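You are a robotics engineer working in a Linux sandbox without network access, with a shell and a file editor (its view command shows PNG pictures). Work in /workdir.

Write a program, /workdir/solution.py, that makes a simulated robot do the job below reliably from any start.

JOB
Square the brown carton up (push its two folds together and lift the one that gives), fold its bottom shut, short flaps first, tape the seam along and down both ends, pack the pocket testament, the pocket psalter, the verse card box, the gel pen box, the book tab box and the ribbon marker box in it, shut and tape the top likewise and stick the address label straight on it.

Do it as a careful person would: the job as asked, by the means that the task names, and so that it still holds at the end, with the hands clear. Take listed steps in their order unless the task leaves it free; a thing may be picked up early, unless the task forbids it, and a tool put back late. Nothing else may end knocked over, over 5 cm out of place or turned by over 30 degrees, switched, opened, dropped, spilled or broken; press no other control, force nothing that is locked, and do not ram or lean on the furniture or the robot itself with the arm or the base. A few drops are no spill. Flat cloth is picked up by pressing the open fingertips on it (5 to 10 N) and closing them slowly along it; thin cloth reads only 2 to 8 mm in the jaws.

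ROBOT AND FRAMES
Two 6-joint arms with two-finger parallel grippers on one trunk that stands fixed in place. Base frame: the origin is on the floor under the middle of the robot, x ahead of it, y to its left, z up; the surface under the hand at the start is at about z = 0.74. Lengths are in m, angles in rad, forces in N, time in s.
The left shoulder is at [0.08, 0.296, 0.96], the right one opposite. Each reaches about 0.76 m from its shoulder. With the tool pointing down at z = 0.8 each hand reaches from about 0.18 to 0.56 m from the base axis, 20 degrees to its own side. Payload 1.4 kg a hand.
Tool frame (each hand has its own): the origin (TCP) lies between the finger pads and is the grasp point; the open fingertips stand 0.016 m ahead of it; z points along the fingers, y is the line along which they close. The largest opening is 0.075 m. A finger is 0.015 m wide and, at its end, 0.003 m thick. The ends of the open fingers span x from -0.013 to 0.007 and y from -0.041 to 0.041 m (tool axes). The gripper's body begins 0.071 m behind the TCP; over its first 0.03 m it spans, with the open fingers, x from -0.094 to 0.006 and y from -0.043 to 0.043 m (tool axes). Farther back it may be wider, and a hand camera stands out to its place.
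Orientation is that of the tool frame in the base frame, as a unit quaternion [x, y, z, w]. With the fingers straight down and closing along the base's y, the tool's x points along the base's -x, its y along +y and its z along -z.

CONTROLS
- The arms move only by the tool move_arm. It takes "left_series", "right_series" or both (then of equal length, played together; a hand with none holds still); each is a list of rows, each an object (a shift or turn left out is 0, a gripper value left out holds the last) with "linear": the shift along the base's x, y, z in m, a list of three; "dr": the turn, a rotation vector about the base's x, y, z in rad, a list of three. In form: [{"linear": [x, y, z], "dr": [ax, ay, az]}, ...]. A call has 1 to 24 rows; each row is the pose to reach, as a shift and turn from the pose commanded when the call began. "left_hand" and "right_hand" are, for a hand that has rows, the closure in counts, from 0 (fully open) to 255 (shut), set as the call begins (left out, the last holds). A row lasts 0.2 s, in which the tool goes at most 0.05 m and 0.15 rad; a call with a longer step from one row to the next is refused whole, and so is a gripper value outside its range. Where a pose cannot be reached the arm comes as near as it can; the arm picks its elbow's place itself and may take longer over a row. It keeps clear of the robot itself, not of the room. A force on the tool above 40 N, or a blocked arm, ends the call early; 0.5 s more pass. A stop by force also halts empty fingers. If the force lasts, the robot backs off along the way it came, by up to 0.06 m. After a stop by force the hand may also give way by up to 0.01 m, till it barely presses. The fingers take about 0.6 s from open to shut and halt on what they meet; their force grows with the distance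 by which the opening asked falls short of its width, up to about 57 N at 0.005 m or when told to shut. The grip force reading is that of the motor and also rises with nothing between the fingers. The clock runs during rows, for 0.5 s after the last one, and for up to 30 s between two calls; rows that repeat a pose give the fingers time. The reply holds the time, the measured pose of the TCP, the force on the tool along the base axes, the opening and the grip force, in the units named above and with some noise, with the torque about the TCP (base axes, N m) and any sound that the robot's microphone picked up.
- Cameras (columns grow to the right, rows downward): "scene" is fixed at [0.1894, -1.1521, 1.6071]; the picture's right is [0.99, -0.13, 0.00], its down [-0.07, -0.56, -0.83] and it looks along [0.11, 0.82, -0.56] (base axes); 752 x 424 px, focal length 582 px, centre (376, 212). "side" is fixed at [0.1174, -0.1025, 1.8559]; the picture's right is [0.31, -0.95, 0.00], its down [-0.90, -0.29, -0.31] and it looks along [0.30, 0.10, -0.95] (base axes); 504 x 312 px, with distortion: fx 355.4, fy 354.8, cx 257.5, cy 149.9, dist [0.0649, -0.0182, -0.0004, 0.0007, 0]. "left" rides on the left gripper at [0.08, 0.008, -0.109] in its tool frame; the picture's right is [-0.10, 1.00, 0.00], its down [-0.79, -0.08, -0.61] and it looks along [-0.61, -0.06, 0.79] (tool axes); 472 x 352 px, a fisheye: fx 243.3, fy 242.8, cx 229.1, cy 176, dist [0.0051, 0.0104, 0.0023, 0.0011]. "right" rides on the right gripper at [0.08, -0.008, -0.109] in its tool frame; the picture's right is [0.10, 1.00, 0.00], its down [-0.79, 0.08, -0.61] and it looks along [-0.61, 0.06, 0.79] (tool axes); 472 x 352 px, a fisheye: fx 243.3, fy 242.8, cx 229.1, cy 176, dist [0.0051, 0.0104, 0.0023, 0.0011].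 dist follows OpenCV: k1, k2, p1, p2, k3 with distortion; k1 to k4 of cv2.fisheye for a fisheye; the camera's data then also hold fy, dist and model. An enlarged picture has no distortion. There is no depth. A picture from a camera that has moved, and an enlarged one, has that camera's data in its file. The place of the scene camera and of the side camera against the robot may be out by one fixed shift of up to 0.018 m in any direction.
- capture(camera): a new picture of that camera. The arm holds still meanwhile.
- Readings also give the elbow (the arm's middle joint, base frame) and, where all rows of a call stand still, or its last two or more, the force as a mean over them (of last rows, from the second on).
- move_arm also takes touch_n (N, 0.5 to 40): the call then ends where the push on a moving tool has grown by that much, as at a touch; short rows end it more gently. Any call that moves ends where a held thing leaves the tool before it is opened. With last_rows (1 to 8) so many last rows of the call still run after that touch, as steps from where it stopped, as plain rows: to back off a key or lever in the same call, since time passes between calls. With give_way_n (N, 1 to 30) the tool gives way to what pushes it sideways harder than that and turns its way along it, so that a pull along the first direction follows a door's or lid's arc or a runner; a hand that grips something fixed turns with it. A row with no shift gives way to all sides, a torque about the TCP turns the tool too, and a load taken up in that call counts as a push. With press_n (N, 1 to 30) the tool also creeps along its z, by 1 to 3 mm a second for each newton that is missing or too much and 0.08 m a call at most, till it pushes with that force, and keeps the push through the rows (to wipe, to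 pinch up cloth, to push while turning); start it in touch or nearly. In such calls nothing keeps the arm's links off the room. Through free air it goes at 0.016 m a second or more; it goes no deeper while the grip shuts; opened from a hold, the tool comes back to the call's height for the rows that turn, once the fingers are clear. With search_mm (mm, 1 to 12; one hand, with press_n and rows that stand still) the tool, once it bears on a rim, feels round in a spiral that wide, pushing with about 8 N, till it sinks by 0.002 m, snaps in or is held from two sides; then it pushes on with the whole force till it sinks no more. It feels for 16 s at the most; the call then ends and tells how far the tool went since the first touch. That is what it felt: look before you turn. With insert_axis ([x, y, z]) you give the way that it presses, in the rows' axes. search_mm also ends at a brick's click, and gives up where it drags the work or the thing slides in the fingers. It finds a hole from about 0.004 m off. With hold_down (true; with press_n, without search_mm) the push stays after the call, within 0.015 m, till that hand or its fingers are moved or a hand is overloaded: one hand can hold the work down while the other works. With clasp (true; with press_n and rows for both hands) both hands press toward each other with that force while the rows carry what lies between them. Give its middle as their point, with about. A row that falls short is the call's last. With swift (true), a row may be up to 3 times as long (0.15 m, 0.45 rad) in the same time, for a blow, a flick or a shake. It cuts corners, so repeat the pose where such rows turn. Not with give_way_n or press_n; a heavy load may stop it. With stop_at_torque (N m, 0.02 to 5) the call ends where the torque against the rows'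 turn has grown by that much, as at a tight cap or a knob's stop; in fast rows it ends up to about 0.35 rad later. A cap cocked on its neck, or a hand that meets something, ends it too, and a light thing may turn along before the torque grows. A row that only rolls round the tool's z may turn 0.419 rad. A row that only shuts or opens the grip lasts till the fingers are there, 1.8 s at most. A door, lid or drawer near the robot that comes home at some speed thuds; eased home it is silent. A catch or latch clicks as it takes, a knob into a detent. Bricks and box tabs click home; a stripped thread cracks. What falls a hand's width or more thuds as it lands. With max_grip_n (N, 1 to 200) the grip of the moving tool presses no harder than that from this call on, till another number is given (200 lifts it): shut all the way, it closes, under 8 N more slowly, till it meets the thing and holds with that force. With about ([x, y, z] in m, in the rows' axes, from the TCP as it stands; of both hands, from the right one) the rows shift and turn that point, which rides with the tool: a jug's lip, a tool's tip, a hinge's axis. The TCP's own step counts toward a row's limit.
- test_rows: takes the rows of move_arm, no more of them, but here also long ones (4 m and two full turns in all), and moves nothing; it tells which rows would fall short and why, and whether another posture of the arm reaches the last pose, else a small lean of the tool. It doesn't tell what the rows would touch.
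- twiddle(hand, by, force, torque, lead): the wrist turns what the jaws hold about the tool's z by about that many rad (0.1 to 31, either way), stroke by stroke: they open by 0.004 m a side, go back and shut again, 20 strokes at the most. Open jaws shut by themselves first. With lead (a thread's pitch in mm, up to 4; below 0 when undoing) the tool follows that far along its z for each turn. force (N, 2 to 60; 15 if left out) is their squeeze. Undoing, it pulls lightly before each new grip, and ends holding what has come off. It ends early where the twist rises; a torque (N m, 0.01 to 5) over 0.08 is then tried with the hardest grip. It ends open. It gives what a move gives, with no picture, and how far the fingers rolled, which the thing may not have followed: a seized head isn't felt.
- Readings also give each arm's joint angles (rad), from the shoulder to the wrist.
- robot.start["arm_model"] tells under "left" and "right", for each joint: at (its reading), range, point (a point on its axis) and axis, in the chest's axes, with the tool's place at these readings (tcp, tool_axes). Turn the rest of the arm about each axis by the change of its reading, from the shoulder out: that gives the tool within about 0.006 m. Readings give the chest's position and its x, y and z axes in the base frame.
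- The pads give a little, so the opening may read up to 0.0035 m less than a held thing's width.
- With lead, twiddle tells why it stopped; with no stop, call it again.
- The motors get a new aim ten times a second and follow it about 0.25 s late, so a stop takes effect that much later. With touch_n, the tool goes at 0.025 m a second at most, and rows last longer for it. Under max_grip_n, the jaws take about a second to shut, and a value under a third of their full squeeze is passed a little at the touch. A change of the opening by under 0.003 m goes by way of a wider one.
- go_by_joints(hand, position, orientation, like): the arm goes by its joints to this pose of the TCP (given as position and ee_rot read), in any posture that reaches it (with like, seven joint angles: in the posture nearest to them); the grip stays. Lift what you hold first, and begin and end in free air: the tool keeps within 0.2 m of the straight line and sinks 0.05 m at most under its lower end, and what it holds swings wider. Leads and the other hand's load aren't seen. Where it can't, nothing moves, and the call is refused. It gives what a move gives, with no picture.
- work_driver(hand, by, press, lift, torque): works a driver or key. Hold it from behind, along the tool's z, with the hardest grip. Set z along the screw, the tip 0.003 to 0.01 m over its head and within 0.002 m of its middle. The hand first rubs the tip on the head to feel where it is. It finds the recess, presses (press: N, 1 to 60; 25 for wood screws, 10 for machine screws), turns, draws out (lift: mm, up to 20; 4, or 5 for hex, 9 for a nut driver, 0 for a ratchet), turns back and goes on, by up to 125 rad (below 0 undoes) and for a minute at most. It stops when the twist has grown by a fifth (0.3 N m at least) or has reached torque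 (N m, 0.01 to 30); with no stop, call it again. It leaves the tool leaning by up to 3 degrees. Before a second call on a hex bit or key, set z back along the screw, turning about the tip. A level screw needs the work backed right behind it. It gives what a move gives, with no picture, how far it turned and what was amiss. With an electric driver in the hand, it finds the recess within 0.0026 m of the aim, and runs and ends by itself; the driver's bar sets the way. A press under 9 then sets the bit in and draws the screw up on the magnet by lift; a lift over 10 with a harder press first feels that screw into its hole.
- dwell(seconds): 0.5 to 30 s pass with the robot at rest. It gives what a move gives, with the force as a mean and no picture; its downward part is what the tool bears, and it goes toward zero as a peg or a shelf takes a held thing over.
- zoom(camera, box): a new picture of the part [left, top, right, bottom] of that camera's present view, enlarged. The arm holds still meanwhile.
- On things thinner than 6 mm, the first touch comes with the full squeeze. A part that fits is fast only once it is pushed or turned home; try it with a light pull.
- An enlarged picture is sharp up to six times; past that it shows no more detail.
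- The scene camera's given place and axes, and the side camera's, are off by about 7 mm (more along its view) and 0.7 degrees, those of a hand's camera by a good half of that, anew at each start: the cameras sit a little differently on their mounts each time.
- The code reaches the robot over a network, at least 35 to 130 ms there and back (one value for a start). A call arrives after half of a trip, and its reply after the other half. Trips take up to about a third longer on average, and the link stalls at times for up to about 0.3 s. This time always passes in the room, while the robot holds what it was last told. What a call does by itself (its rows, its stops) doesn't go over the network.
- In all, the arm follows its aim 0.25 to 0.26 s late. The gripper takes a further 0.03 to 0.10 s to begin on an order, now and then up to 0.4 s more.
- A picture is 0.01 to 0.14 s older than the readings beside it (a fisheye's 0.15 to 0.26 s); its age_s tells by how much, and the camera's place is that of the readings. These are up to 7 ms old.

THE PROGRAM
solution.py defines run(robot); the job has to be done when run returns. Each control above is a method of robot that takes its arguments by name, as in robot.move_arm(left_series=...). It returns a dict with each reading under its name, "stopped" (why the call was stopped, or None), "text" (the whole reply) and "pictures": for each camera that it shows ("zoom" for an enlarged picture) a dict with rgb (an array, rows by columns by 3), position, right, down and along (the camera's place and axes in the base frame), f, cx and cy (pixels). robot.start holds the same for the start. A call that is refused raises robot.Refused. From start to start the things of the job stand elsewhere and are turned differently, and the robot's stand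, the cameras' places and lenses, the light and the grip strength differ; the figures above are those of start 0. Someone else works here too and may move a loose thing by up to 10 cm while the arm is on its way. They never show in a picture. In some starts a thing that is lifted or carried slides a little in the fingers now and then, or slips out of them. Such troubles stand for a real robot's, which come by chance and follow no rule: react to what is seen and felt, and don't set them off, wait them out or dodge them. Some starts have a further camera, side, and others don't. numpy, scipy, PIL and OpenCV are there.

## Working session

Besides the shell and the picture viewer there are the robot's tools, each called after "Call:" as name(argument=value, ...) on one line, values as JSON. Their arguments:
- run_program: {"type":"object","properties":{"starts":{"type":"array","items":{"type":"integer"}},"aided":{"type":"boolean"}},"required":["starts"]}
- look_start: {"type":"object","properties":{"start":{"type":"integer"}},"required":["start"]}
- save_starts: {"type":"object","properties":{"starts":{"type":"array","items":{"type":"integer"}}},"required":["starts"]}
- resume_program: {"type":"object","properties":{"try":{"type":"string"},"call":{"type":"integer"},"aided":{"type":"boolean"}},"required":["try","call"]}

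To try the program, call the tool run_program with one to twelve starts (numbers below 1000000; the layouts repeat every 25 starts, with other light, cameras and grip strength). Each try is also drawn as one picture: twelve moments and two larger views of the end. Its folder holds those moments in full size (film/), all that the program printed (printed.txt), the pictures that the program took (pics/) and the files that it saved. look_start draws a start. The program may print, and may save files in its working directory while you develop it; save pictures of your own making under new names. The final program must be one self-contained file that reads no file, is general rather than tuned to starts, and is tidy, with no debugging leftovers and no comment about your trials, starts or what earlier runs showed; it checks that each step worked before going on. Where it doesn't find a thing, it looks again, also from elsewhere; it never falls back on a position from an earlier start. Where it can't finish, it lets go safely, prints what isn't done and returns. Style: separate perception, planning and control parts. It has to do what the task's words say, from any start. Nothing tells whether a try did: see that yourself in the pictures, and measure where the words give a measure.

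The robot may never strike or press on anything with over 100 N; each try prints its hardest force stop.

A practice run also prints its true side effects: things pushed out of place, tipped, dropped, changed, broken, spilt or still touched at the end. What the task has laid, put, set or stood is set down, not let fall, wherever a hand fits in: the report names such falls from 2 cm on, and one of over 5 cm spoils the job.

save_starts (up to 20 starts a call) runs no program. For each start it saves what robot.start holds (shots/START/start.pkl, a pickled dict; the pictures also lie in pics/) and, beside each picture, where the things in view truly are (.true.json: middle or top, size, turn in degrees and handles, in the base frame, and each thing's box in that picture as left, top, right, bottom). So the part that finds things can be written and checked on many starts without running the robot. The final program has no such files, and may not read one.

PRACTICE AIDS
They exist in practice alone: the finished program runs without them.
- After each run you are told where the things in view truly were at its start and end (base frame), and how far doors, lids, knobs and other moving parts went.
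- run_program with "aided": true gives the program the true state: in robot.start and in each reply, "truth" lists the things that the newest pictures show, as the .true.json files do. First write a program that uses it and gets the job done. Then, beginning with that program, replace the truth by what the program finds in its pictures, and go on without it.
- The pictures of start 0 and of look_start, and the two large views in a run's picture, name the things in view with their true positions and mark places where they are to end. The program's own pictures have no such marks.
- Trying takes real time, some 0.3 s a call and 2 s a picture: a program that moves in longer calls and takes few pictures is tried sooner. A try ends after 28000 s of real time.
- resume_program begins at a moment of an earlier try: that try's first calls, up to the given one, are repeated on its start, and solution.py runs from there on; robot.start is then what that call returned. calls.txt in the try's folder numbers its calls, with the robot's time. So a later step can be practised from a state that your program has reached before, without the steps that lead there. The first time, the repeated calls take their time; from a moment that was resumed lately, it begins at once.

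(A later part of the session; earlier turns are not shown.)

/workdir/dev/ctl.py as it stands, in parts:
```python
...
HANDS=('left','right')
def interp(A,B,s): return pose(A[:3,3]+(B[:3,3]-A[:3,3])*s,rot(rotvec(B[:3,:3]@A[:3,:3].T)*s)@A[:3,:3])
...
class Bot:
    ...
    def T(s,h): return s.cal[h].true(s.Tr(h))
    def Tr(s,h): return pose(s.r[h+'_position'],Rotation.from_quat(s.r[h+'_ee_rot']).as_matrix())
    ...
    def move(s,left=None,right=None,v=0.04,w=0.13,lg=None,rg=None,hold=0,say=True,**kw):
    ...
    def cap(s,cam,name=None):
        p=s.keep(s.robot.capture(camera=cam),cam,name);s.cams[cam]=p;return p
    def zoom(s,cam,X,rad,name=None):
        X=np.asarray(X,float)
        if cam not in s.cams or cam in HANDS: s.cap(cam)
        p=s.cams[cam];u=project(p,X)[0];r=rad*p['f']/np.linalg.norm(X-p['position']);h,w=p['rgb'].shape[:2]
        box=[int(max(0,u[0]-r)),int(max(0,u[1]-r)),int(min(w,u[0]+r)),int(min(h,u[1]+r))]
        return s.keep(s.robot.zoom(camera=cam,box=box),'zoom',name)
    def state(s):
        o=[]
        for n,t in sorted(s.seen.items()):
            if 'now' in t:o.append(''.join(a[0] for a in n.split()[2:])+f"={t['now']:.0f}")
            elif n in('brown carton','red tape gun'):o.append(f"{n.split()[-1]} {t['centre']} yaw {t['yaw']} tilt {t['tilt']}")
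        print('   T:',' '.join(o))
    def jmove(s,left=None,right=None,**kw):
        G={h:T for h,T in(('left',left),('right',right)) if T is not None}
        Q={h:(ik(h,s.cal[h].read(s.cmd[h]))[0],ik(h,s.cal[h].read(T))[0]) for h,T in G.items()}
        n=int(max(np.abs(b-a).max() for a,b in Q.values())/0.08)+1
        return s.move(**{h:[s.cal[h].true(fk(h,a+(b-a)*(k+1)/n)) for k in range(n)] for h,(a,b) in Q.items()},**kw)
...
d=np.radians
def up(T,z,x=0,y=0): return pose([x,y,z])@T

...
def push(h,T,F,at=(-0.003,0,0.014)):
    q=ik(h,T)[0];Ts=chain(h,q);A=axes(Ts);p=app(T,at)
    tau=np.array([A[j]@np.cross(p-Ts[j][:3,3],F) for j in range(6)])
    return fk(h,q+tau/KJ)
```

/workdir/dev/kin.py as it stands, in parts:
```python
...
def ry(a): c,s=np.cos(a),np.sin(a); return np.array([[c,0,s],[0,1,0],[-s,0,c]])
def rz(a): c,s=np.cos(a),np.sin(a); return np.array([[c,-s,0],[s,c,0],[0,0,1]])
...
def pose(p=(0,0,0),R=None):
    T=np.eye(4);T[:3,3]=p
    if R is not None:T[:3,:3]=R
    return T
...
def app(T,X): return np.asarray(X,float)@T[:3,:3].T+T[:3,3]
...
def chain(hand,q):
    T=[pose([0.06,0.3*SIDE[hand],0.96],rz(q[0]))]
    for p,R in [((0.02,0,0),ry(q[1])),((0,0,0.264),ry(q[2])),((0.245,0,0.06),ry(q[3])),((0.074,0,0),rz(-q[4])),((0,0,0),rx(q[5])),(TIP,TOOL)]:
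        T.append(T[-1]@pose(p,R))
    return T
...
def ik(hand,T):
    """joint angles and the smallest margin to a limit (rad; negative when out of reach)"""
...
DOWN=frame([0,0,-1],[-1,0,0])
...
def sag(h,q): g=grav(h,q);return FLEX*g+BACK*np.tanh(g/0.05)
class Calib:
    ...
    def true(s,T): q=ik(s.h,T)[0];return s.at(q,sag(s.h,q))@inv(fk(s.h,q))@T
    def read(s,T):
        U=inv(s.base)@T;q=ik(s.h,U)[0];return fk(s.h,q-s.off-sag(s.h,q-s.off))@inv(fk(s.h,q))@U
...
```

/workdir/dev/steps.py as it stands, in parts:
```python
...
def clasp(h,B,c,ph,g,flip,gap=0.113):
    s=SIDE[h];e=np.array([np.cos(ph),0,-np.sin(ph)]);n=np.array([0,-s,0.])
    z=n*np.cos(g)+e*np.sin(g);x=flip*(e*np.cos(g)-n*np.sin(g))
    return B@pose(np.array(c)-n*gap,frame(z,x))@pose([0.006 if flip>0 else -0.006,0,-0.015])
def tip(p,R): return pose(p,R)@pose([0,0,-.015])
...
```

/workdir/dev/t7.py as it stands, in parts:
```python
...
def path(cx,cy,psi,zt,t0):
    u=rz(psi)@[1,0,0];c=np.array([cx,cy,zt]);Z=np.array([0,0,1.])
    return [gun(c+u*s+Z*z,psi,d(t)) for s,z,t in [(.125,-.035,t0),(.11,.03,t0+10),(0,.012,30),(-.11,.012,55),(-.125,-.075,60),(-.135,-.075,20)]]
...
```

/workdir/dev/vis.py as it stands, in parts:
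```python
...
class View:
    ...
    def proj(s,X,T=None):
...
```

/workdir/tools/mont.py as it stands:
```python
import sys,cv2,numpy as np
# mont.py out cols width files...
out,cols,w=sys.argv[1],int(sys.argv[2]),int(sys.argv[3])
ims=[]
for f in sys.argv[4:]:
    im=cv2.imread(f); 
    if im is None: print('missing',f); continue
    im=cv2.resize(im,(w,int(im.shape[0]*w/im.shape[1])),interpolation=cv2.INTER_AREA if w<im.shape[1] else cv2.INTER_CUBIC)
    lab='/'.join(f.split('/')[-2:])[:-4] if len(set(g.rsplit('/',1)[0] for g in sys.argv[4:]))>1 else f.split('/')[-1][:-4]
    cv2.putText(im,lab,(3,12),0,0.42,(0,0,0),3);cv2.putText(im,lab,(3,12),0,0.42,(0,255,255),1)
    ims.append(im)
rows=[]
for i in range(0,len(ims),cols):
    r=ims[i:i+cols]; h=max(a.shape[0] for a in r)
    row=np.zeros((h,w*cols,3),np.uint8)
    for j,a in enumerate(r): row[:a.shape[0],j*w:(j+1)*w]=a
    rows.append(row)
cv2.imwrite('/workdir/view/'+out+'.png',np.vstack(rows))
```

```bash
cd /workdir; cat > solution.py <<'E'
import sys; sys.path.insert(0,'/workdir/dev')
from steps import *
def run(robot):
    b=Bot(robot,10,38,161)
    b.move(left=[up(b.cmd['left'],.06)],say=False);b.cap('scene');b.state()
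    c=b.truth['brown carton'];B=b.mem['B']=pose([*c['centre'][:2],.918],rz(d(c['yaw']+90)))@pose([.0765,0,0])
    def look(n):
        b.zoom('scene',app(B,[-.03,-.02,.01]),0.11,n);print(b.truth['address label'])
    def lay(y,z,p=30): return B@tip([-.038,y,z],rx(d(90-p))@DOWN)
    def fing(y,z,F=0,x=-.038): return push('left',B@tip([x,y,z],rx(d(-30))@ry(d(-10))@DOWN),np.array([0,0,-F]))
    b.move(right=up(b.cmd['right'],.07),say=False)
    b.jmove(right=lay(-.06,.09),left=fing(.09,.05),lg=255,say=False);look('over')
    b.move(right=lay(-.06,.045),v=.01,hold=1);look('touch')
    b.move(right=[lay(-.07,.025),lay(-.075,.005)],v=.006,hold=1);look('down')
    b.move(left=[fing(-.01,.02),fing(-.01,0,6)],v=.01,hold=2);look('press')
    b.move(right=lay(-.075,.016),rg=170,hold=3);look('open')
    b.move(right=lay(-.12,.025),v=.006,hold=1);look('out')
    b.move(right=lay(-.22,.04),v=.02,hold=1)
    b.move(left=[fing(-.09,0,5)],v=.01,hold=1)
    b.move(left=[fing(-.09,.03),fing(.08,.05)]);look('rubbed')
E
tools/dry v
```

```text
('l', array([ -39.,    1.,   40.,   -5.,  -20., -100.]))
('r', array([-52.,  -5.,  36.,  11., -43.,  57.]))
('l', array([-25.,  15.,   3.,  54.,  23., -26.])) ('r', array([ 10.,  -0.,  28.,  32., -56.,  34.]))
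('r', array([ 10.,   3.,  35.,  21., -56.,  34.]))
('r', array([  7.,   8.,  40.,  15., -57.,  30.]))
('l', array([-39.,  24.,   4.,  41.,  15., -40.]))
('r', array([  7.,   6.,  39.,  18., -57.,  30.]))
('r', array([ -1.,   6.,  36.,  34., -60.,  15.]))
('r', array([-21.,  13.,  23.,  73., -59., -23.]))
('l', array([-48.,  33.,  -9.,  43.,  12., -49.]))
('l', array([-26.,  15.,   3.,  54.,  22., -28.]))
dry ok
```

Call:
resume_program(try="038_start10", call=161, aided=true)

```text
start 10: the program ran to its end; ended at 354 s after 19 calls; force stops 0; side effects: none; picture: runs/039_start10/film.png
truly, at the start (base frame, m): brown carton middle [0.387, -0.009, 0.742], turned -100.0 degrees; pocket testament middle [0.304, 0.186, 0.752], turned -78.0 degrees; brown carton inside top [0.343, -0.001, 0.818], turned -100.0 degrees; pocket psalter middle [0.255, 0.299, 0.749], turned 80.0 degrees; verse card box middle [0.423, 0.167, 0.752], turned -91.0 degrees; gel pen box middle [0.547, 0.259, 0.751], turned -179.0 degrees; book tab box middle [0.431, 0.303, 0.75], turned -149.0 degrees; ribbon marker box middle [0.648, 0.311, 0.75], turned -68.0 degrees; address label middle [0.446, -0.493, 0.815], turned -92.0 degrees; brown carton back bottom flap middle [0.274, -0.142, 0.751], turned to 0.0 degrees (shut 90.0, open 0.0); brown carton front bottom flap middle [0.3, 0.006, 0.742], turned to 0.0 degrees (shut 90.0, open 0.0); brown carton left bottom flap middle [0.309, 0.04, 0.748], turned to 0.0 degrees (shut 90.0, open 0.0); brown carton right bottom flap middle [0.272, -0.177, 0.744], turned to -0.0 degrees (shut 90.0, open 0.0); brown carton back wall middle [0.362, -0.157, 0.751], turned to 178.0 degrees (shut 90.0, open 0.0); brown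 carton left wall middle [0.393, 0.026, 0.748], turned to 2.0 degrees (shut 90.0, open 0.0); brown carton right wall middle [0.356, -0.192, 0.744], turned to 2.0 degrees (shut 90.0, open 0.0)
truly, at the end (base frame, m): brown carton middle [0.284, -0.105, 0.866], turned -97.0 degrees; pocket testament middle [0.304, 0.186, 0.752], turned -78.0 degrees; brown carton inside top [0.361, -0.114, 0.911], turned -97.0 degrees; pocket psalter middle [0.255, 0.299, 0.749], turned 80.0 degrees; verse card box middle [0.423, 0.167, 0.752], turned -91.0 degrees; gel pen box middle [0.547, 0.259, 0.751], turned -179.0 degrees; book tab box middle [0.431, 0.303, 0.75], turned -149.0 degrees; ribbon marker box middle [0.648, 0.311, 0.75], turned -68.0 degrees; address label middle [0.317, -0.154, 0.92], turned -7.0 degrees; brown carton right bottom flap middle [0.353, -0.19, 0.913], turned to 89.8 degrees (shut 90.0, open 0.0); brown carton right wall middle [0.347, -0.228, 0.866], turned to 87.9 degrees (shut 90.0, open 0.0); brown carton left bottom flap middle [0.368, -0.043, 0.913], turned to 89.8 degrees (shut 90.0, open 0.0); brown carton left wall middle [0.374, -0.005, 0.866], turned to 87.9 degrees (shut 90.0, open 0.0); brown carton front bottom flap middle [0.322, -0.109, 0.917], turned to 89.8 degrees (shut 90.0, open 0.0); brown carton back bottom flap middle [0.398, -0.124, 0.917], turned to 90.2 degrees (shut 90.0, open 0.0); brown carton right top flap middle [0.347, -0.227, 0.782], turned to -0.0 degrees (shut 90.0, open 0.0)
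truly, parts that move: brown carton back bottom flap turns from 90 (shut) to 0 (open) degrees: 0 at the start, 0 to 90.3 on the way, 90.2 at the end; brown carton front bottom flap turns from 90 (shut) to 0 (open) degrees: 0 at the start, 0 to 90.1 on the way, 89.8 at the end; brown carton left bottom flap turns from 90 (shut) to 0 (open) degrees: 0 at the start, 0 to 90 on the way, 89.8 at the end; brown carton right bottom flap turns from 90 (shut) to 0 (open) degrees: -0 at the start, -0 to 90 on the way, 89.8 at the end; brown carton back wall turns from 90 (shut) to 0 (open) degrees: 178 at the start, 92 to 178 on the way, 92.1 at the end; brown carton left wall turns from 90 (shut) to 0 (open) degrees: 2 at the start, 2 to 88 on the way, 87.9 at the end; brown carton right wall turns from 90 (shut) to 0 (open) degrees: 2 at the start, 2 to 87.9 on the way, 87.9 at the end; brown carton left top flap turns from 90 (shut) to 0 (open) degrees: 1.1 at the start, 1 to 1.1 on the way, 1 at the end
   T: carton [0.29, -0.02, 0.866] yaw -97.0 tilt 90 bbf=90 bw=92 fbf=90 lbf=90 lw=88 rbf=90
{'name': 'address label', 'centre': [0.325, -0.063, 0.989], 'size': [0.062, 0.1, 0.0], 'yaw': -7.0, 'tilt': 39, 'foot_top_z': [0.958, 1.019]}
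#167 t=336.6 r p=[ 0.3212 -0.0966  0.9686] e=[ 1.9  0.6 -1.9] er=[-0.2  0.5 -0.5] F=[ 1.4 -0.6  2.1] w=0.0004
{'name': 'address label', 'centre': [0.325, -0.06, 0.946], 'size': [0.062, 0.1, 0.0], 'yaw': -7.0, 'tilt': 33, 'foot_top_z': [0.919, 0.973]}
#169 t=339.1 r p=[ 0.3193 -0.1098  0.9319] e=[1.8 2.2 1.4] er=[ 0.7  0.7 -0.2] F=[-0.8  0.7  3.8] w=0.0004
{'name': 'address label', 'centre': [0.323, -0.068, 0.927], 'size': [0.062, 0.1, 0.0], 'yaw': -7.0, 'tilt': 0, 'foot_top_z': [0.919, 0.936]}
#171 t=343.2 l p=[ 0.3218 -0.0226  0.934 ] e=[-0.3 -5.2 13.3] er=[-2.4  0.  -0.2] F=[-1.4  9.8 17.1] w=0.0002
{'name': 'address label', 'centre': [0.323, -0.068, 0.927], 'size': [0.062, 0.1, 0.0], 'yaw': -7.0, 'tilt': 0, 'foot_top_z': [0.919, 0.936]}
#173 t=344.6 r p=[ 0.3177 -0.1101  0.9403] e=[ 0.2  2.  -1.2] er=[ 0.7  0.3 -0.2] F=[-0.6  0.8 -2.3] w=0.0253
{'name': 'address label', 'centre': [0.323, -0.072, 0.925], 'size': [0.062, 0.1, 0.0], 'yaw': -8.0, 'tilt': 0, 'foot_top_z': [0.919, 0.932]}
#175 t=347.1 r p=[ 0.3138 -0.1558  0.95  ] e=[ 1.8  0.9 -0.5] er=[-0.5  0.1  0. ] F=[-4.6  3.3 -0.5] w=0.0253
{'name': 'address label', 'centre': [0.323, -0.073, 0.92], 'size': [0.062, 0.1, 0.0], 'yaw': -8.0, 'tilt': 0, 'foot_top_z': [0.919, 0.921]}
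#177 t=349.2 r p=[ 0.3011 -0.2544  0.9669] e=[1.2 1.5 1.4] er=[ 0.3 -0.1 -0.2] F=[-2.8  2.9  0.4] w=0.0253
#178 t=351.8 l p=[ 0.3146 -0.1054  0.9339] e=[ 1.6 -8.1 13.1] er=[-3.6 -0.2 -0.4] F=[-1.9  7.3 10.6] w=0.0002
#179 t=353.8 l p=[0.3369 0.0588 0.9768] e=[ 0.6 -3.5 -3.9] er=[ 0.2 -0.1  0.5] F=[ 5.1 -2.7  0.4] w=0.0002
{'name': 'address label', 'centre': [0.317, -0.154, 0.92], 'size': [0.062, 0.1, 0.0], 'yaw': -7.0, 'tilt': 0, 'foot_top_z': [0.919, 0.921]}
```

```bash
cd /workdir; tools/v 4 400
```

```text
(no output)
```

View /workdir/view/a.png

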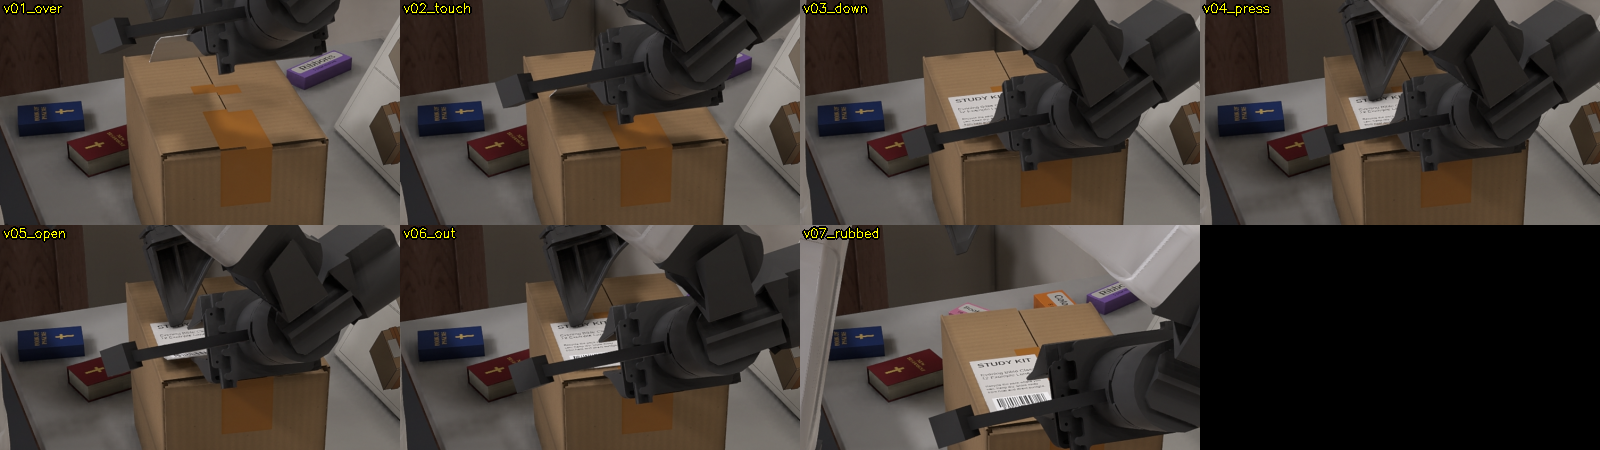

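```bash
cd /workdir
cat > solution.py <<'E'
import sys; sys.path.insert(0,'/workdir/dev')
from steps import *
def run(robot):
    b=Bot(robot,10,39,180);D=[]
    c=b.truth['brown carton'];B=pose([*c['centre'][:2],.866],rz(d(c['yaw']+90)))@pose([.0765,0,0])
    def look(n,X=None,r=.28):
        p=b.zoom('scene',app(B,[0,0,0]) if X is None else X,r,n);b.state();D.append((p,{h:b.T(h) for h in HANDS},{h:b.Tr(h) for h in HANDS}));pickle.dump(D,open('data.pkl','wb'))
    def hands(B,c,gap=0.113,F=0,g=35):
        return {h:push(h,clasp(h,B,c,d(25),d(g),-1,gap),-SIDE[h]*F*B[:3,1]) for h in HANDS}
    def path(P,**k): b.move(**{h:[p[h] for p in P] for h in HANDS},**k)
    c=[0,0,0]
    b.jmove(**hands(up(B,0.09),c,0.16),lg=60,rg=60,say=False)
    b.move(**hands(B,c,0.125));look('pre')
    b.move(**hands(B,c,F=6),v=0.006,hold=2);b.state()
    E=pose([.39,-.04,.866])
    path([hands(up(interp(B,E,t/90),z)@pose(R=ry(d(t))),c,F=6) for t,z in ((0,.02),(15,.035),(30,.04),(45,.04),(60,.025),(75,.005),(90,-.03))],v=0.015,w=0.08,hold=1);look('turned')
    B2=up(E,-.05)@pose(R=ry(d(90)))
    b.move(**hands(B2,c,F=6),v=0.004,hold=1);b.state()
    b.move(**hands(B2,c,0.135),v=0.01,hold=1,say=False);look('free')
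    t=b.truth['brown carton'];B=pose([*t['centre'][:2],.818],rz(d((t['yaw']+180)%180-90)));c=[-.012,0,.03]
    b.move(**hands(B,c,0.135),say=False)
    b.move(**hands(B,c,0.125),say=False)
    b.move(**hands(B,c,F=6),v=0.006,hold=2);b.state()
    E=pose([.36,-.03,.818],rz(d(10)))
    path([hands(up(interp(B,E,t/90),z)@pose(R=ry(d(t))),c,F=6,g=35+t/9) for t,z in ((0,.02),(15,.03),(30,.035),(45,.035),(60,.03),(75,.015),(90,-.005))],v=0.015,w=0.08,hold=1);look('turned')
    B2=up(E,-.027)@pose(R=ry(d(90)))
    b.move(**hands(B2,c,F=6,g=45),v=0.004,hold=1);b.state()
    b.move(**hands(B2,c,0.14,g=45),v=0.01,hold=1,say=False);look('free')
    b.move(**hands(up(B2,.1),c,0.17,g=45),say=False)
    look('rhand',app(b.T('right'),[-.03,0,-.12]),.19);look('lhand',app(b.T('left'),[-.03,0,-.12]),.19)
E
tools/dry v
```

```text
('l', array([ -16.,   15.,   56.,  -49.,   44., -100.])) ('r', array([-36.,   5.,  50.,  20., -77.,  34.]))
('l', array([ -23.,   41.,   54.,  -76.,   37., -103.])) ('r', array([-28.,  26.,  65., -37., -74.,  57.]))
('l', array([ -25.,   41.,   53.,  -76.,   37., -104.])) ('r', array([-25.,  27.,  67., -46., -73.,  63.]))
('l', array([ -11.,   38.,   22.,   34.,   56., -112.])) ('r', array([ -6.,  42.,  15.,  58., -56.,  79.]))
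('l', array([ -10.,   44.,   17.,   42.,   57., -110.])) ('r', array([ -5.,  49.,   9.,  64., -56.,  81.]))
('l', array([ -10.,   48.,   17.,   38.,   57., -110.])) ('r', array([ -5.,  52.,   9.,  61., -56.,  81.]))
('l', array([  -6.,   49.,   16.,   45.,   54., -104.])) ('r', array([ -9.,  53.,   7.,  65., -52.,  76.]))
  !! margin left 12 13 [ -26.   50.   73. -104.   33. -105.] -0.271 line [21]
('l', array([ -26.,   50.,   73.,  -88.,   33., -105.])) ('r', array([-43.,  27.,  67.,  11., -77.,   4.]))
  !! margin left 2 3 [ -29.   50.   72. -103.   31. -106.] -0.264 line [22]
('l', array([ -29.,   50.,   72.,  -88.,   31., -106.])) ('r', array([-40.,  25.,  72.,  -3., -77.,  16.]))
  !! margin left 9 12 [ -32.   49.   70. -103.   30. -107.] -0.26 line [23]
('l', array([ -32.,   49.,   70.,  -88.,   30., -107.])) ('r', array([-36.,  26.,  78., -22., -78.,  30.]))
  !! margin left 4 30 [ -32.   41.   72.  -97.   30. -107.] -0.153 line [10, 25]
('l', array([ -14.,   21.,   43.,   10.,   45., -118.])) ('r', array([ -3.,  36.,  16.,  56., -49.,  74.]))
('l', array([ -10.,   35.,   30.,   29.,   49., -118.])) ('r', array([  1.,  57., -12.,  79., -45.,  78.]))
  !! margin left 5 7 [ -10.   39.   31.   25.   49. -123.] -0.081 line [27]
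('l', array([ -10.,   39.,   30.,   25.,   49., -118.])) ('r', array([  1.,  60., -12.,  76., -45.,  78.]))
('l', array([  -5.,   39.,   31.,   31.,   47., -115.])) ('r', array([ -3.,  62., -16.,  79., -40.,  74.]))
  !! margin right 2 3 [ -7.  53. -24.  98. -38.  70.] -0.177 line [29]
('l', array([   1.,   23.,   26.,   58.,   45., -107.])) ('r', array([ -7.,  53., -24.,  88., -38.,  70.]))
dry ok
```

```bash
cd /workdir; python3 - <<'E'
s=open('solution.py').read()
s=s.replace("clasp(h,B,c,d(25),","clasp(h,B,c,d(42 if h=='left' else 25),").replace("E=pose([.36,-.03,.818],rz(d(10)))","E=pose([.37,-.03,.818],rz(d(3)))").replace("c,0.17,g=45","c,0.15,g=55")
open('solution.py','w').write(s)
E
tools/dry v
```

```text
('l', array([ -16.,   11.,   49.,  -24.,   45., -103.])) ('r', array([-36.,   5.,  50.,  20., -77.,  34.]))
('l', array([ -22.,   33.,   51.,  -52.,   40., -108.])) ('r', array([-28.,  26.,  65., -37., -74.,  57.]))
('l', array([ -25.,   34.,   50.,  -54.,   40., -110.])) ('r', array([-25.,  27.,  67., -46., -73.,  63.]))
('l', array([ -10.,   46.,   10.,   57.,   58., -110.])) ('r', array([ -6.,  42.,  15.,  58., -56.,  79.]))
('l', array([  -9.,   53.,    5.,   65.,   59., -108.])) ('r', array([ -5.,  49.,   9.,  64., -56.,  81.]))
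('l', array([  -9.,   56.,    4.,   62.,   59., -108.])) ('r', array([ -5.,  52.,   9.,  61., -56.,  81.]))
('l', array([  -5.,   57.,    3.,   67.,   55., -102.])) ('r', array([ -9.,  53.,   7.,  65., -52.,  76.]))
('l', array([ -26.,   36.,   72.,  -77.,   37., -111.])) ('r', array([-43.,  27.,  67.,  11., -77.,   4.]))
('l', array([ -28.,   37.,   71.,  -77.,   35., -112.])) ('r', array([-40.,  25.,  72.,  -3., -77.,  16.]))
('l', array([ -31.,   37.,   70.,  -78.,   34., -114.])) ('r', array([-36.,  26.,  78., -22., -78.,  30.]))
  !! margin left 9 27 [ -22.   14.   55.  -14.   42. -119.] -0.016 line [10, 25]
('l', array([ -10.,   46.,    8.,   60.,   51., -110.])) ('r', array([ -2.,  43.,   9.,  60., -48.,  83.]))
('l', array([  -9.,   54.,   -1.,   70.,   51., -108.])) ('r', array([ -1.,  52.,  -2.,  69., -47.,  84.]))
('l', array([  -9.,   57.,   -1.,   67.,   51., -108.])) ('r', array([ -1.,  55.,  -2.,  66., -47.,  84.]))
('l', array([  -4.,   58.,   -1.,   71.,   47., -103.])) ('r', array([ -5.,  56.,  -4.,  70., -43.,  79.]))
  !! margin left 2 3 [  -5.   47.  -12.   94.   37. -102.] -0.11 line [29]
  !! margin right 2 3 [ -3.  43. -13.  89. -34.  82.] -0.011 line [29]
('l', array([  -5.,   47.,  -12.,   88.,   37., -102.])) ('r', array([ -3.,  43., -13.,  88., -34.,  82.]))
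dry ok
```

Call:
resume_program(try="039_start10", call=180, aided=true)

```text
start 10: the program ran to its end; ended at 389 s after 23 calls; force stops 0; side effects: none; picture: runs/040_start10/film.png
truly, at the start (base frame, m): brown carton middle [0.387, -0.009, 0.742], turned -100.0 degrees; pocket testament middle [0.304, 0.186, 0.752], turned -78.0 degrees; brown carton inside top [0.343, -0.001, 0.818], turned -100.0 degrees; pocket psalter middle [0.255, 0.299, 0.749], turned 80.0 degrees; verse card box middle [0.423, 0.167, 0.752], turned -91.0 degrees; gel pen box middle [0.547, 0.259, 0.751], turned -179.0 degrees; book tab box middle [0.431, 0.303, 0.75], turned -149.0 degrees; ribbon marker box middle [0.648, 0.311, 0.75], turned -68.0 degrees; address label middle [0.446, -0.493, 0.815], turned -92.0 degrees; brown carton back bottom flap middle [0.274, -0.142, 0.751], turned to 0.0 degrees (shut 90.0, open 0.0); brown carton front bottom flap middle [0.3, 0.006, 0.742], turned to 0.0 degrees (shut 90.0, open 0.0); brown carton left bottom flap middle [0.309, 0.04, 0.748], turned to 0.0 degrees (shut 90.0, open 0.0); brown carton right bottom flap middle [0.272, -0.177, 0.744], turned to -0.0 degrees (shut 90.0, open 0.0); brown carton back wall middle [0.362, -0.157, 0.751], turned to 178.0 degrees (shut 90.0, open 0.0); brown carton left wall middle [0.393, 0.026, 0.748], turned to 2.0 degrees (shut 90.0, open 0.0); brown carton right wall middle [0.356, -0.192, 0.744], turned to 2.0 degrees (shut 90.0, open 0.0)
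truly, at the end (base frame, m): brown carton middle [0.451, -0.026, 0.794], turned -89.0 degrees; pocket testament middle [0.304, 0.186, 0.752], turned -78.0 degrees; brown carton inside top [0.375, -0.028, 0.749], turned -89.0 degrees; pocket psalter middle [0.255, 0.299, 0.749], turned 80.0 degrees; verse card box middle [0.426, 0.172, 0.752], turned -90.0 degrees; gel pen box middle [0.547, 0.259, 0.751], turned -179.0 degrees; book tab box middle [0.431, 0.303, 0.75], turned -149.0 degrees; ribbon marker box middle [0.648, 0.311, 0.75], turned -68.0 degrees; address label middle [0.414, -0.072, 0.741], turned -179.0 degrees; brown carton left top flap middle [0.371, 0.081, 0.878], turned to 1.0 degrees (shut 90.0, open 0.0); brown carton right top flap middle [0.376, -0.142, 0.878], turned to -0.0 degrees (shut 90.0, open 0.0); brown carton left wall middle [0.372, 0.082, 0.793], turned to 87.9 degrees (shut 90.0, open 0.0); brown carton right wall middle [0.377, -0.142, 0.793], turned to 87.9 degrees (shut 90.0, open 0.0); brown carton front top flap middle [0.45, -0.026, 0.883], turned to -0.2 degrees (shut 90.0, open 0.0); brown carton left bottom flap middle [0.374, 0.044, 0.746], turned to 89.7 degrees (shut 90.0, open 0.0); brown carton right bottom flap middle [0.375, -0.104, 0.746], turned to 89.7 degrees (shut 90.0, open 0.0)
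truly, parts that move: brown carton back bottom flap turns from 90 (shut) to 0 (open) degrees: 0 at the start, 0 to 90.3 on the way, 90.1 at the end; brown carton front bottom flap turns from 90 (shut) to 0 (open) degrees: 0 at the start, 0 to 89.8 on the way, 89.7 at the end; brown carton left bottom flap turns from 90 (shut) to 0 (open) degrees: 0 at the start, 0 to 90 on the way, 89.7 at the end; brown carton right bottom flap turns from 90 (shut) to 0 (open) degrees: -0 at the start, -0 to 90 on the way, 89.7 at the end; brown carton back wall turns from 90 (shut) to 0 (open) degrees: 178 at the start, 92.1 to 178 on the way, 92.1 at the end; brown carton left wall turns from 90 (shut) to 0 (open) degrees: 2 at the start, 2 to 88 on the way, 87.9 at the end; brown carton right wall turns from 90 (shut) to 0 (open) degrees: 2 at the start, 2 to 87.9 on the way, 87.9 at the end; brown carton left top flap turns from 90 (shut) to 0 (open) degrees: 1.1 at the start, 1 to 1.1 on the way, 1 at the end
 0.0139 0.8698] e=[ 1.6  4.1 -3. ] er=[0.4 0.1 0.7] F=[-2.3 13.3  5.7] w=0.0575
#185 t=360.8 r p=[ 0.3421 -0.2415  0.8685] e=[ 6.  -4.  -1.6] er=[-0.6  0.1 -1.8] F=[-0.8 -8.3  3.1] w=0.0575
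   T: carton [0.288, -0.106, 0.866] yaw -96.0 tilt 90 bbf=90 bw=92 fbf=90 lbf=90 ltf=1 lw=88 rbf=90 rw=88
#187 t=367.4 l p=[0.391  0.0888 0.8374] e=[-3.4  4.3 -5.4] er=[ 2.3 -0.6 -1.3] F=[-4.7  4.4  1.7] w=0.0573
#187 t=367.4 r p=[ 0.3934 -0.1684  0.8386] e=[ 0.8 -3.8 -5.2] er=[-1.9 -1.4  0.8] F=[-3.9 -5.   1. ] w=0.0574
   T: carton [0.387, -0.037, 0.904] yaw -88.0 tilt 178 bbf=90 fbf=90 lbf=90 ltf=1 lw=88 rbf=90 rtf=-0 rw=88
#189 t=369.4 l p=[0.394  0.0888 0.834 ] e=[-0.4  4.3 11.1] er=[0.  1.2 0.3] F=[ 2.6 12.5 20.1] w=0.0561
#189 t=369.4 r p=[ 0.3924 -0.1666  0.8252] e=[-0.1 -2.   1.4] er=[-0.4 -0.1  0. ] F=[-2.3 -7.4  6.4] w=0.0575
   T: carton [0.391, -0.039, 0.898] yaw -89.0 tilt 179 bbf=90 fbf=90 lbf=90 ltf=1 lw=88 rbf=90 rtf=-0 rw=88
   T: carton [0.391, -0.038, 0.895] yaw -89.0 tilt 180 bbf=90 fbf=90 lbf=90 ltf=1 lw=88 rbf=90 rtf=-0 rw=88
#194 t=376.6 l p=[0.3736 0.0909 0.852 ] e=[ 4.2  4.5 -2.4] er=[0.7 0.3 1.8] F=[-1.4  8.2 -0.9] w=0.0573
#194 t=376.6 r p=[ 0.3766 -0.1658  0.8495] e=[ 4.5 -2.8 -2.1] er=[-0.7 -0.9 -1.3] F=[-0.2 -9.7  3.6] w=0.0574
   T: carton [0.395, -0.037, 0.895] yaw -90.0 tilt 180 fbf=90 ftf=-0 lbf=90 ltf=1 lw=88 rbf=90 rtf=-0 rw=88
#196 t=383.4 l p=[0.3961 0.0983 0.8295] e=[-5.   4.7 -5.5] er=[ 2.6 -0.5 -1.7] F=[ 2.6  6.  -0.8] w=0.0572
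#196 t=383.4 r p=[ 0.4118 -0.1554  0.8301] e=[ 1.2 -5.9 -6.6] er=[-1.8 -1.4  1.2] F=[-3.1 -5.4  0.7] w=0.0574
   T: carton [0.45, -0.025, 0.804] yaw -86.0 tilt 91 fbf=90 ftf=-0 lbf=90 ltf=1 lw=88 rbf=90 rtf=-0 rw=88
#198 t=385.5 l p=[0.3976 0.0991 0.8161] e=[-3.5  5.5  3. ] er=[ 1.7  0.6 -0.8] F=[-2.6  8.6 13.5] w=0.0567
#198 t=385.5 r p=[ 0.4092 -0.1545  0.8126] e=[-1.4 -5.  -2. ] er=[-1.4  0.   1. ] F=[-5.  -5.8  4.8] w=0.0575
   T: carton [0.451, -0.025, 0.793] yaw -88.0 tilt 90 fbf=90 ftf=-0 lbf=90 ltf=1 lw=88 rbf=90 rtf=-0 rw=88
   T: carton [0.451, -0.026, 0.794] yaw -89.0 tilt 91 fbf=90 ftf=-0 lbf=90 ltf=1 lw=88 rbf=90 rtf=-0 rw=88
  !! margin left 2 3 [  -5.   47.  -12.   94.   37. -102.] -0.11
  !! margin right 2 3 [ -3.  43. -13.  89. -34.  82.] -0.011
   T: carton [0.451, -0.026, 0.794] yaw -89.0 tilt 91 btf=0 ftf=-0 lbf=90 ltf=1 lw=88 rbf=90 rtf=-0 rw=88
   T: carton [0.451, -0.026, 0.794] yaw -89.0 tilt 91 btf=0 ftf=-0 lbf=90 ltf=1 lw=88 rbf=90 rw=88 gun [0.442, -0.356, 0.769] yaw 0.0 tilt 0
```

```bash
cd /workdir; cat > dev/t12.py <<'E'
import sys;sys.path.insert(0,'/workdir/dev')
from ctl import *
from vis import View
D=pickle.load(open('/workdir/runs/040_start10/data.pkl','rb'))
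cal={h:Calib(h,x) for h,x in pickle.load(open('/workdir/dev/cal10.pkl','rb')).items()}
for i in (0,1,5):
    p,T,Tr=D[i];v=View(p);im=cv2.resize(p['rgb'][:,:,::-1],None,fx=1,fy=1);im=(255*(im/255.)**.6).astype(np.uint8);print(im.shape)
    for h in HANDS:
        q=ik(h,Tr[h])[0];Ts=[cal[h].base@t for t in chain(h,q+cal[h].off+sag(h,q))]
        P=[t[:3,3] for t in Ts[:6]]+[app(Ts[6],[-.044,0,-.071]),app(Ts[6],[0,0,-.071]),app(Ts[6],[0,0,.015])]
        u=v.proj(np.array(P)).astype(int)
        cv2.polylines(im,[u],False,(0,255,0),1)
        for a in u:cv2.circle(im,tuple(a),3,(0,0,255),-1)
    cv2.imwrite(f'/tmp/o{i}.png',im)
E
python3 dev/t12.py; python3 tools/mont.py a 3 640 /tmp/o0.png /tmp/o1.png /tmp/o5.png
```

```text
(424, 752, 3)
(424, 752, 3)
(424, 752, 3)
```

View /workdir/view/a.png

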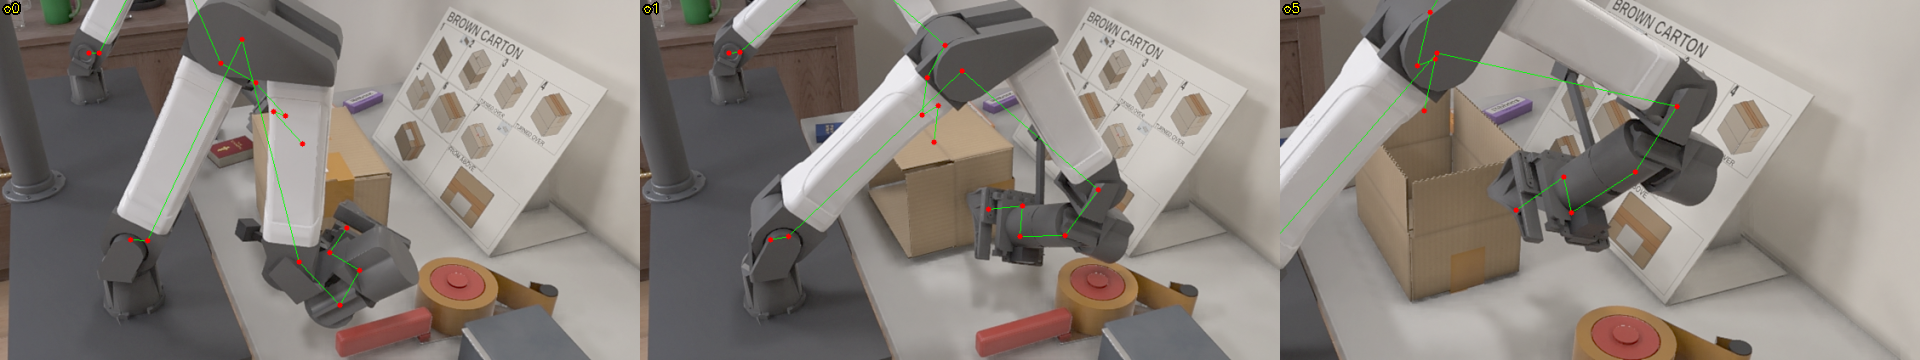

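```bash
cd /workdir; mkdir -p src; cat > dev/t13.py <<'E'
import sys;sys.path.insert(0,'/workdir/dev')
from ctl import *
from vis import View
D=pickle.load(open('/workdir/runs/040_start10/data.pkl','rb'))
cal={h:Calib(h,x) for h,x in pickle.load(open('/workdir/dev/cal10.pkl','rb')).items()}
def caps(w):
  C=[(1,(0,0,.03),(0,0,.264),.04),(2,(0,0,0),(.05,0,.06),.04),(2,(.06,0,.06),(.245,0,.06),.036),(3,(0,0,0),(.05,0,.055),.033),(3,(.074,0,.05),(.074,0,.0),.034),
   (6,(-.044,0,-.166),(-.044,0,-.105),.031),(6,(-.082,-.037,-.08),(-.082,.037,-.08),.012),(6,(-.005,-.037,-.08),(-.005,.037,-.08),.012),(6,(0,0,-.125),(.07,0,-.125),.007),(6,(.088,0,-.119),(.088,0,-.119),.019)]
  for s in(-1,1): C+=[(6,(0,s*(w/2+.002),.011),(-.012,s*(w/2+.01),-.055),.005),(6,(-.004,s*(w/2+.002),.008),(-.075,s*(w/2+.01),-.06),.005)]
  return C
for i in (1,5):
    p,T,Tr=D[i];v=View(p);im=cv2.resize(p['rgb'][:,:,::-1],None,fx=2,fy=2);im=(255*(im/255.)**.6).astype(np.uint8)
    for h in ['right']:
        q=ik(h,Tr[h])[0];Ts=[cal[h].base@t for t in chain(h,q+cal[h].off+sag(h,q))]
        for k,a,b,r in caps(.057):
            X=app(Ts[k],np.linspace(a,b,4))
            for x,u in zip(X,v.proj(X)): cv2.circle(im,tuple((2*u).astype(int)),int(2*r*v.f[0]/np.linalg.norm(x-v.T[:3,3])),(0,255,0),1)
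    cv2.imwrite(f'/tmp/o{i}.png',im[:700,400:1300])
E
python3 dev/t13.py; python3 tools/mont.py a 2 900 /tmp/o1.png /tmp/o5.png
```

```text
(no output)
```

View /workdir/view/a.png

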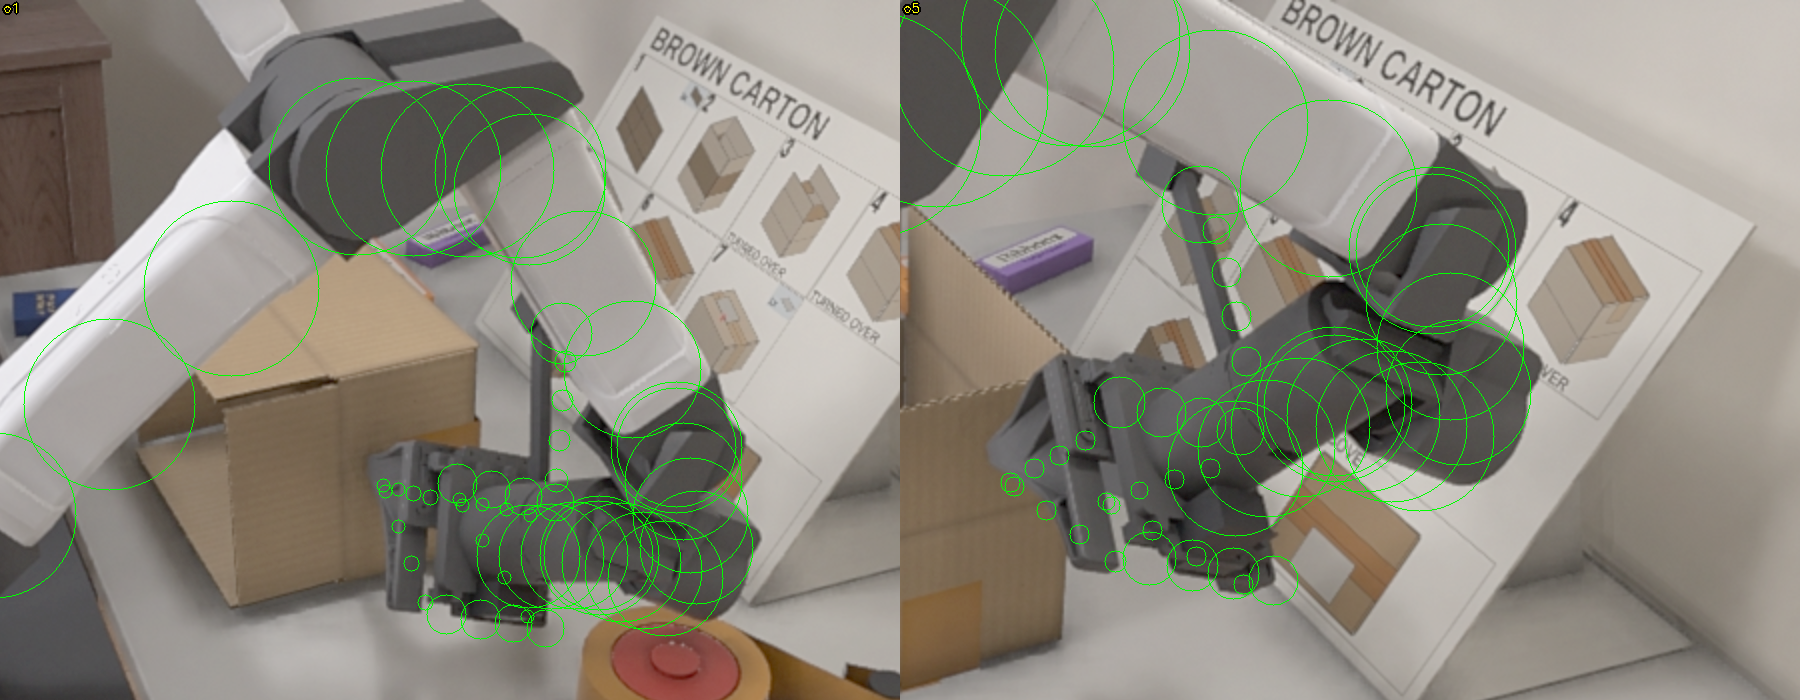

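```bash
cd /workdir
cat > dev/lay.py <<'E'
import json,glob,numpy as np
def truth(s):
    o={}
    for f in glob.glob(f'/workdir/shots/{s}/pics/*.true.json'):
        for t in json.load(open(f))['things']:o[t['name']]=t
    return o
ITEMS=['pocket testament','pocket psalter','verse card box','gel pen box','book tab box','ribbon marker box']
E
cat > dev/t14.py <<'E'
import sys;sys.path.insert(0,'/workdir/dev')
from ctl import *;from lay import *
for s in range(25):
    t=truth(s);c=t['brown carton'];o=f"{s:2d} C {c['centre'][0]:.2f} {c['centre'][1]:+.2f} {c['yaw']+90:+3.0f} |"
    g=t.get('red tape gun');o+=(f" G {g['centre'][0]:.2f} {g['centre'][1]:+.2f} |" if g else ' G            |')
    for n in ITEMS:
        if n not in t:o+='   ?   ';continue
        i=t[n];best=max(ik('left',pose(i['centre'],rz(d(i['yaw']+90+f))@ry(d(-35))@DOWN))[1] for f in(0,180))
        o+=f" {i['centre'][0]:.2f},{i['centre'][1]:.2f},{(i['yaw']+180)%180-90:+3.0f}{'  ' if best>.08 else ' X'}"
    print(o)
E
python3 dev/t14.py
```

```text
 0 C 0.34 +0.07  +1 | G            | 0.43,0.29,+48   0.28,0.27,+14   0.63,0.26,+57 X 0.54,0.26,+89   0.26,0.36,+48   0.61,0.39, +0  
 1 C 0.41 +0.12 -10 | G            | 0.30,0.30, +3   0.31,0.42,-84   0.42,0.30, -2   0.52,0.34,+89   0.39,0.42,+76   0.60,0.35,+73  
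 2 C 0.42 +0.05  +9 | G            | 0.36,0.24,-20   0.37,0.38,+71   0.54,0.31, -7   0.66,0.33,+82 X 0.48,0.40,-19   0.48,0.24, +7  
 3 C 0.32 -0.06  +3 | G            | 0.25,0.17,-83   0.24,0.30,+61   0.37,0.13,-21   0.48,0.25,-87   0.37,0.24,-45   0.59,0.19,-78  
 4 C 0.39 +0.07  +0 | G            | 0.30,0.26, +3   0.25,0.36,-21   0.41,0.35,+54   0.52,0.29,+89   0.69,0.28, -1 X 0.59,0.28,-88 X
 5 C 0.39 -0.02 +17 | G            | 0.30,0.24,+19   0.37,0.35, -3   0.47,0.22, -1   0.57,0.24,+89   0.48,0.35,+41   0.68,0.29,+56 X
 6 C 0.38 +0.04  +4 | G            | 0.26,0.21,-58   0.30,0.33,+67   0.42,0.26,-72   0.52,0.28,+89   0.41,0.36,-65   0.66,0.20, +4  
 7 C 0.48 +0.02  +1 | G            | 0.31,0.23, -8   0.36,0.32,+13   0.48,0.19, +7   0.60,0.35,-10   0.58,0.25,+59   0.73,0.21,+41 X
 8 C 0.39 +0.01 -11 | G            | 0.22,0.15,-66   0.21,0.29,+26 X 0.37,0.18,-25   0.45,0.29,+22   0.31,0.28,-85   0.58,0.19,-12  
 9 C 0.44 -0.03  +0 | G            | 0.35,0.15, +3   0.40,0.26, +1   0.47,0.15, -2   0.62,0.30, +9   0.52,0.22,+13   0.61,0.20,+70 X
10 C 0.39 -0.01 -10 | G            | 0.30,0.19,+12   0.26,0.30,-10 X 0.42,0.17, -1   0.55,0.26,-89   0.43,0.30,-59   0.65,0.31,+22  
11 C 0.49 +0.12  +0 | G            | 0.40,0.32, +5   0.36,0.42,+29   0.52,0.30, -2   0.66,0.44,+14   0.53,0.43,+61   0.70,0.31,+32 X
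12 C 0.39 +0.09 +13 | G            | 0.32,0.25, +6   0.34,0.35,-27   0.43,0.26, +0   0.56,0.36,+81   0.47,0.39,+89   0.66,0.24,-13  
13 C 0.40 +0.11  -4 | G            | 0.24,0.28,+72   0.28,0.42,-39   0.39,0.29,-73   0.50,0.35,-79   0.39,0.41, -1   0.62,0.42,+78 X
14 C 0.35 +0.07  +1 | G            | 0.32,0.26,+81   0.25,0.38,-56   0.42,0.26, -5   0.51,0.33,-85   0.40,0.36,-79   0.62,0.33,-70 X
15 C 0.37 +0.14 -13 | G            | 0.28,0.34,+75   0.31,0.45,-14   0.41,0.33,-15   0.52,0.33,+84   0.42,0.43,-33   0.62,0.36, +8  
16 C 0.48 -0.02 +16 | G            | 0.39,0.16,+18   0.38,0.30, -4   0.52,0.20, -5   0.69,0.16, +1 X 0.49,0.30,-23   0.75,0.25,+44 X
17 C 0.33 +0.10 -24 | G            | 0.27,0.31, -1 X 0.21,0.41, +8 X 0.64,0.43,-86 X 0.45,0.33, +0   0.37,0.42,-23   0.52,0.42,+60  
18 C 0.41 -0.04 +17 | G            | 0.41,0.14,+13   0.41,0.25,+49   0.57,0.08,-60   0.64,0.24,-89 X 0.51,0.23,-71   0.76,0.25,+69 X
19 C 0.43 +0.06 +13 | G            | 0.36,0.24,+10   0.33,0.33,-10   0.49,0.28, -4   0.58,0.33,+81   0.46,0.36,+12   0.72,0.30,-40 X
20 C 0.39 -0.04  +7 | G            | 0.37,0.15, +0   0.34,0.27,+55   0.47,0.17,+70   0.57,0.20,+89   0.45,0.27,-22   0.69,0.20,-58 X
21 C 0.41 +0.12  +5 | G 0.43 -0.21 | 0.31,0.30,+68   0.39,0.45, +3   0.47,0.31,+33   0.52,0.48, -1   0.60,0.34,-59   0.72,0.26,-24 X
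22 C 0.50 -0.06  +0 | G            | 0.44,0.15,+33   0.43,0.27,-45   0.57,0.14,-18   0.67,0.08,-86 X 0.58,0.24,-47   0.74,0.27,-10 X
23 C 0.39 -0.08  +0 | G            | 0.26,0.10,+15   0.28,0.23,+61   0.40,0.10,-70   0.52,0.14,+89   0.41,0.26,-37   0.62,0.11,-15  
24 C 0.35 +0.02  -1 | G            | 0.24,0.23,+88   0.22,0.34,+89   0.37,0.20, -1   0.48,0.24,+89   0.41,0.30,-79   0.61,0.32,-12  
```

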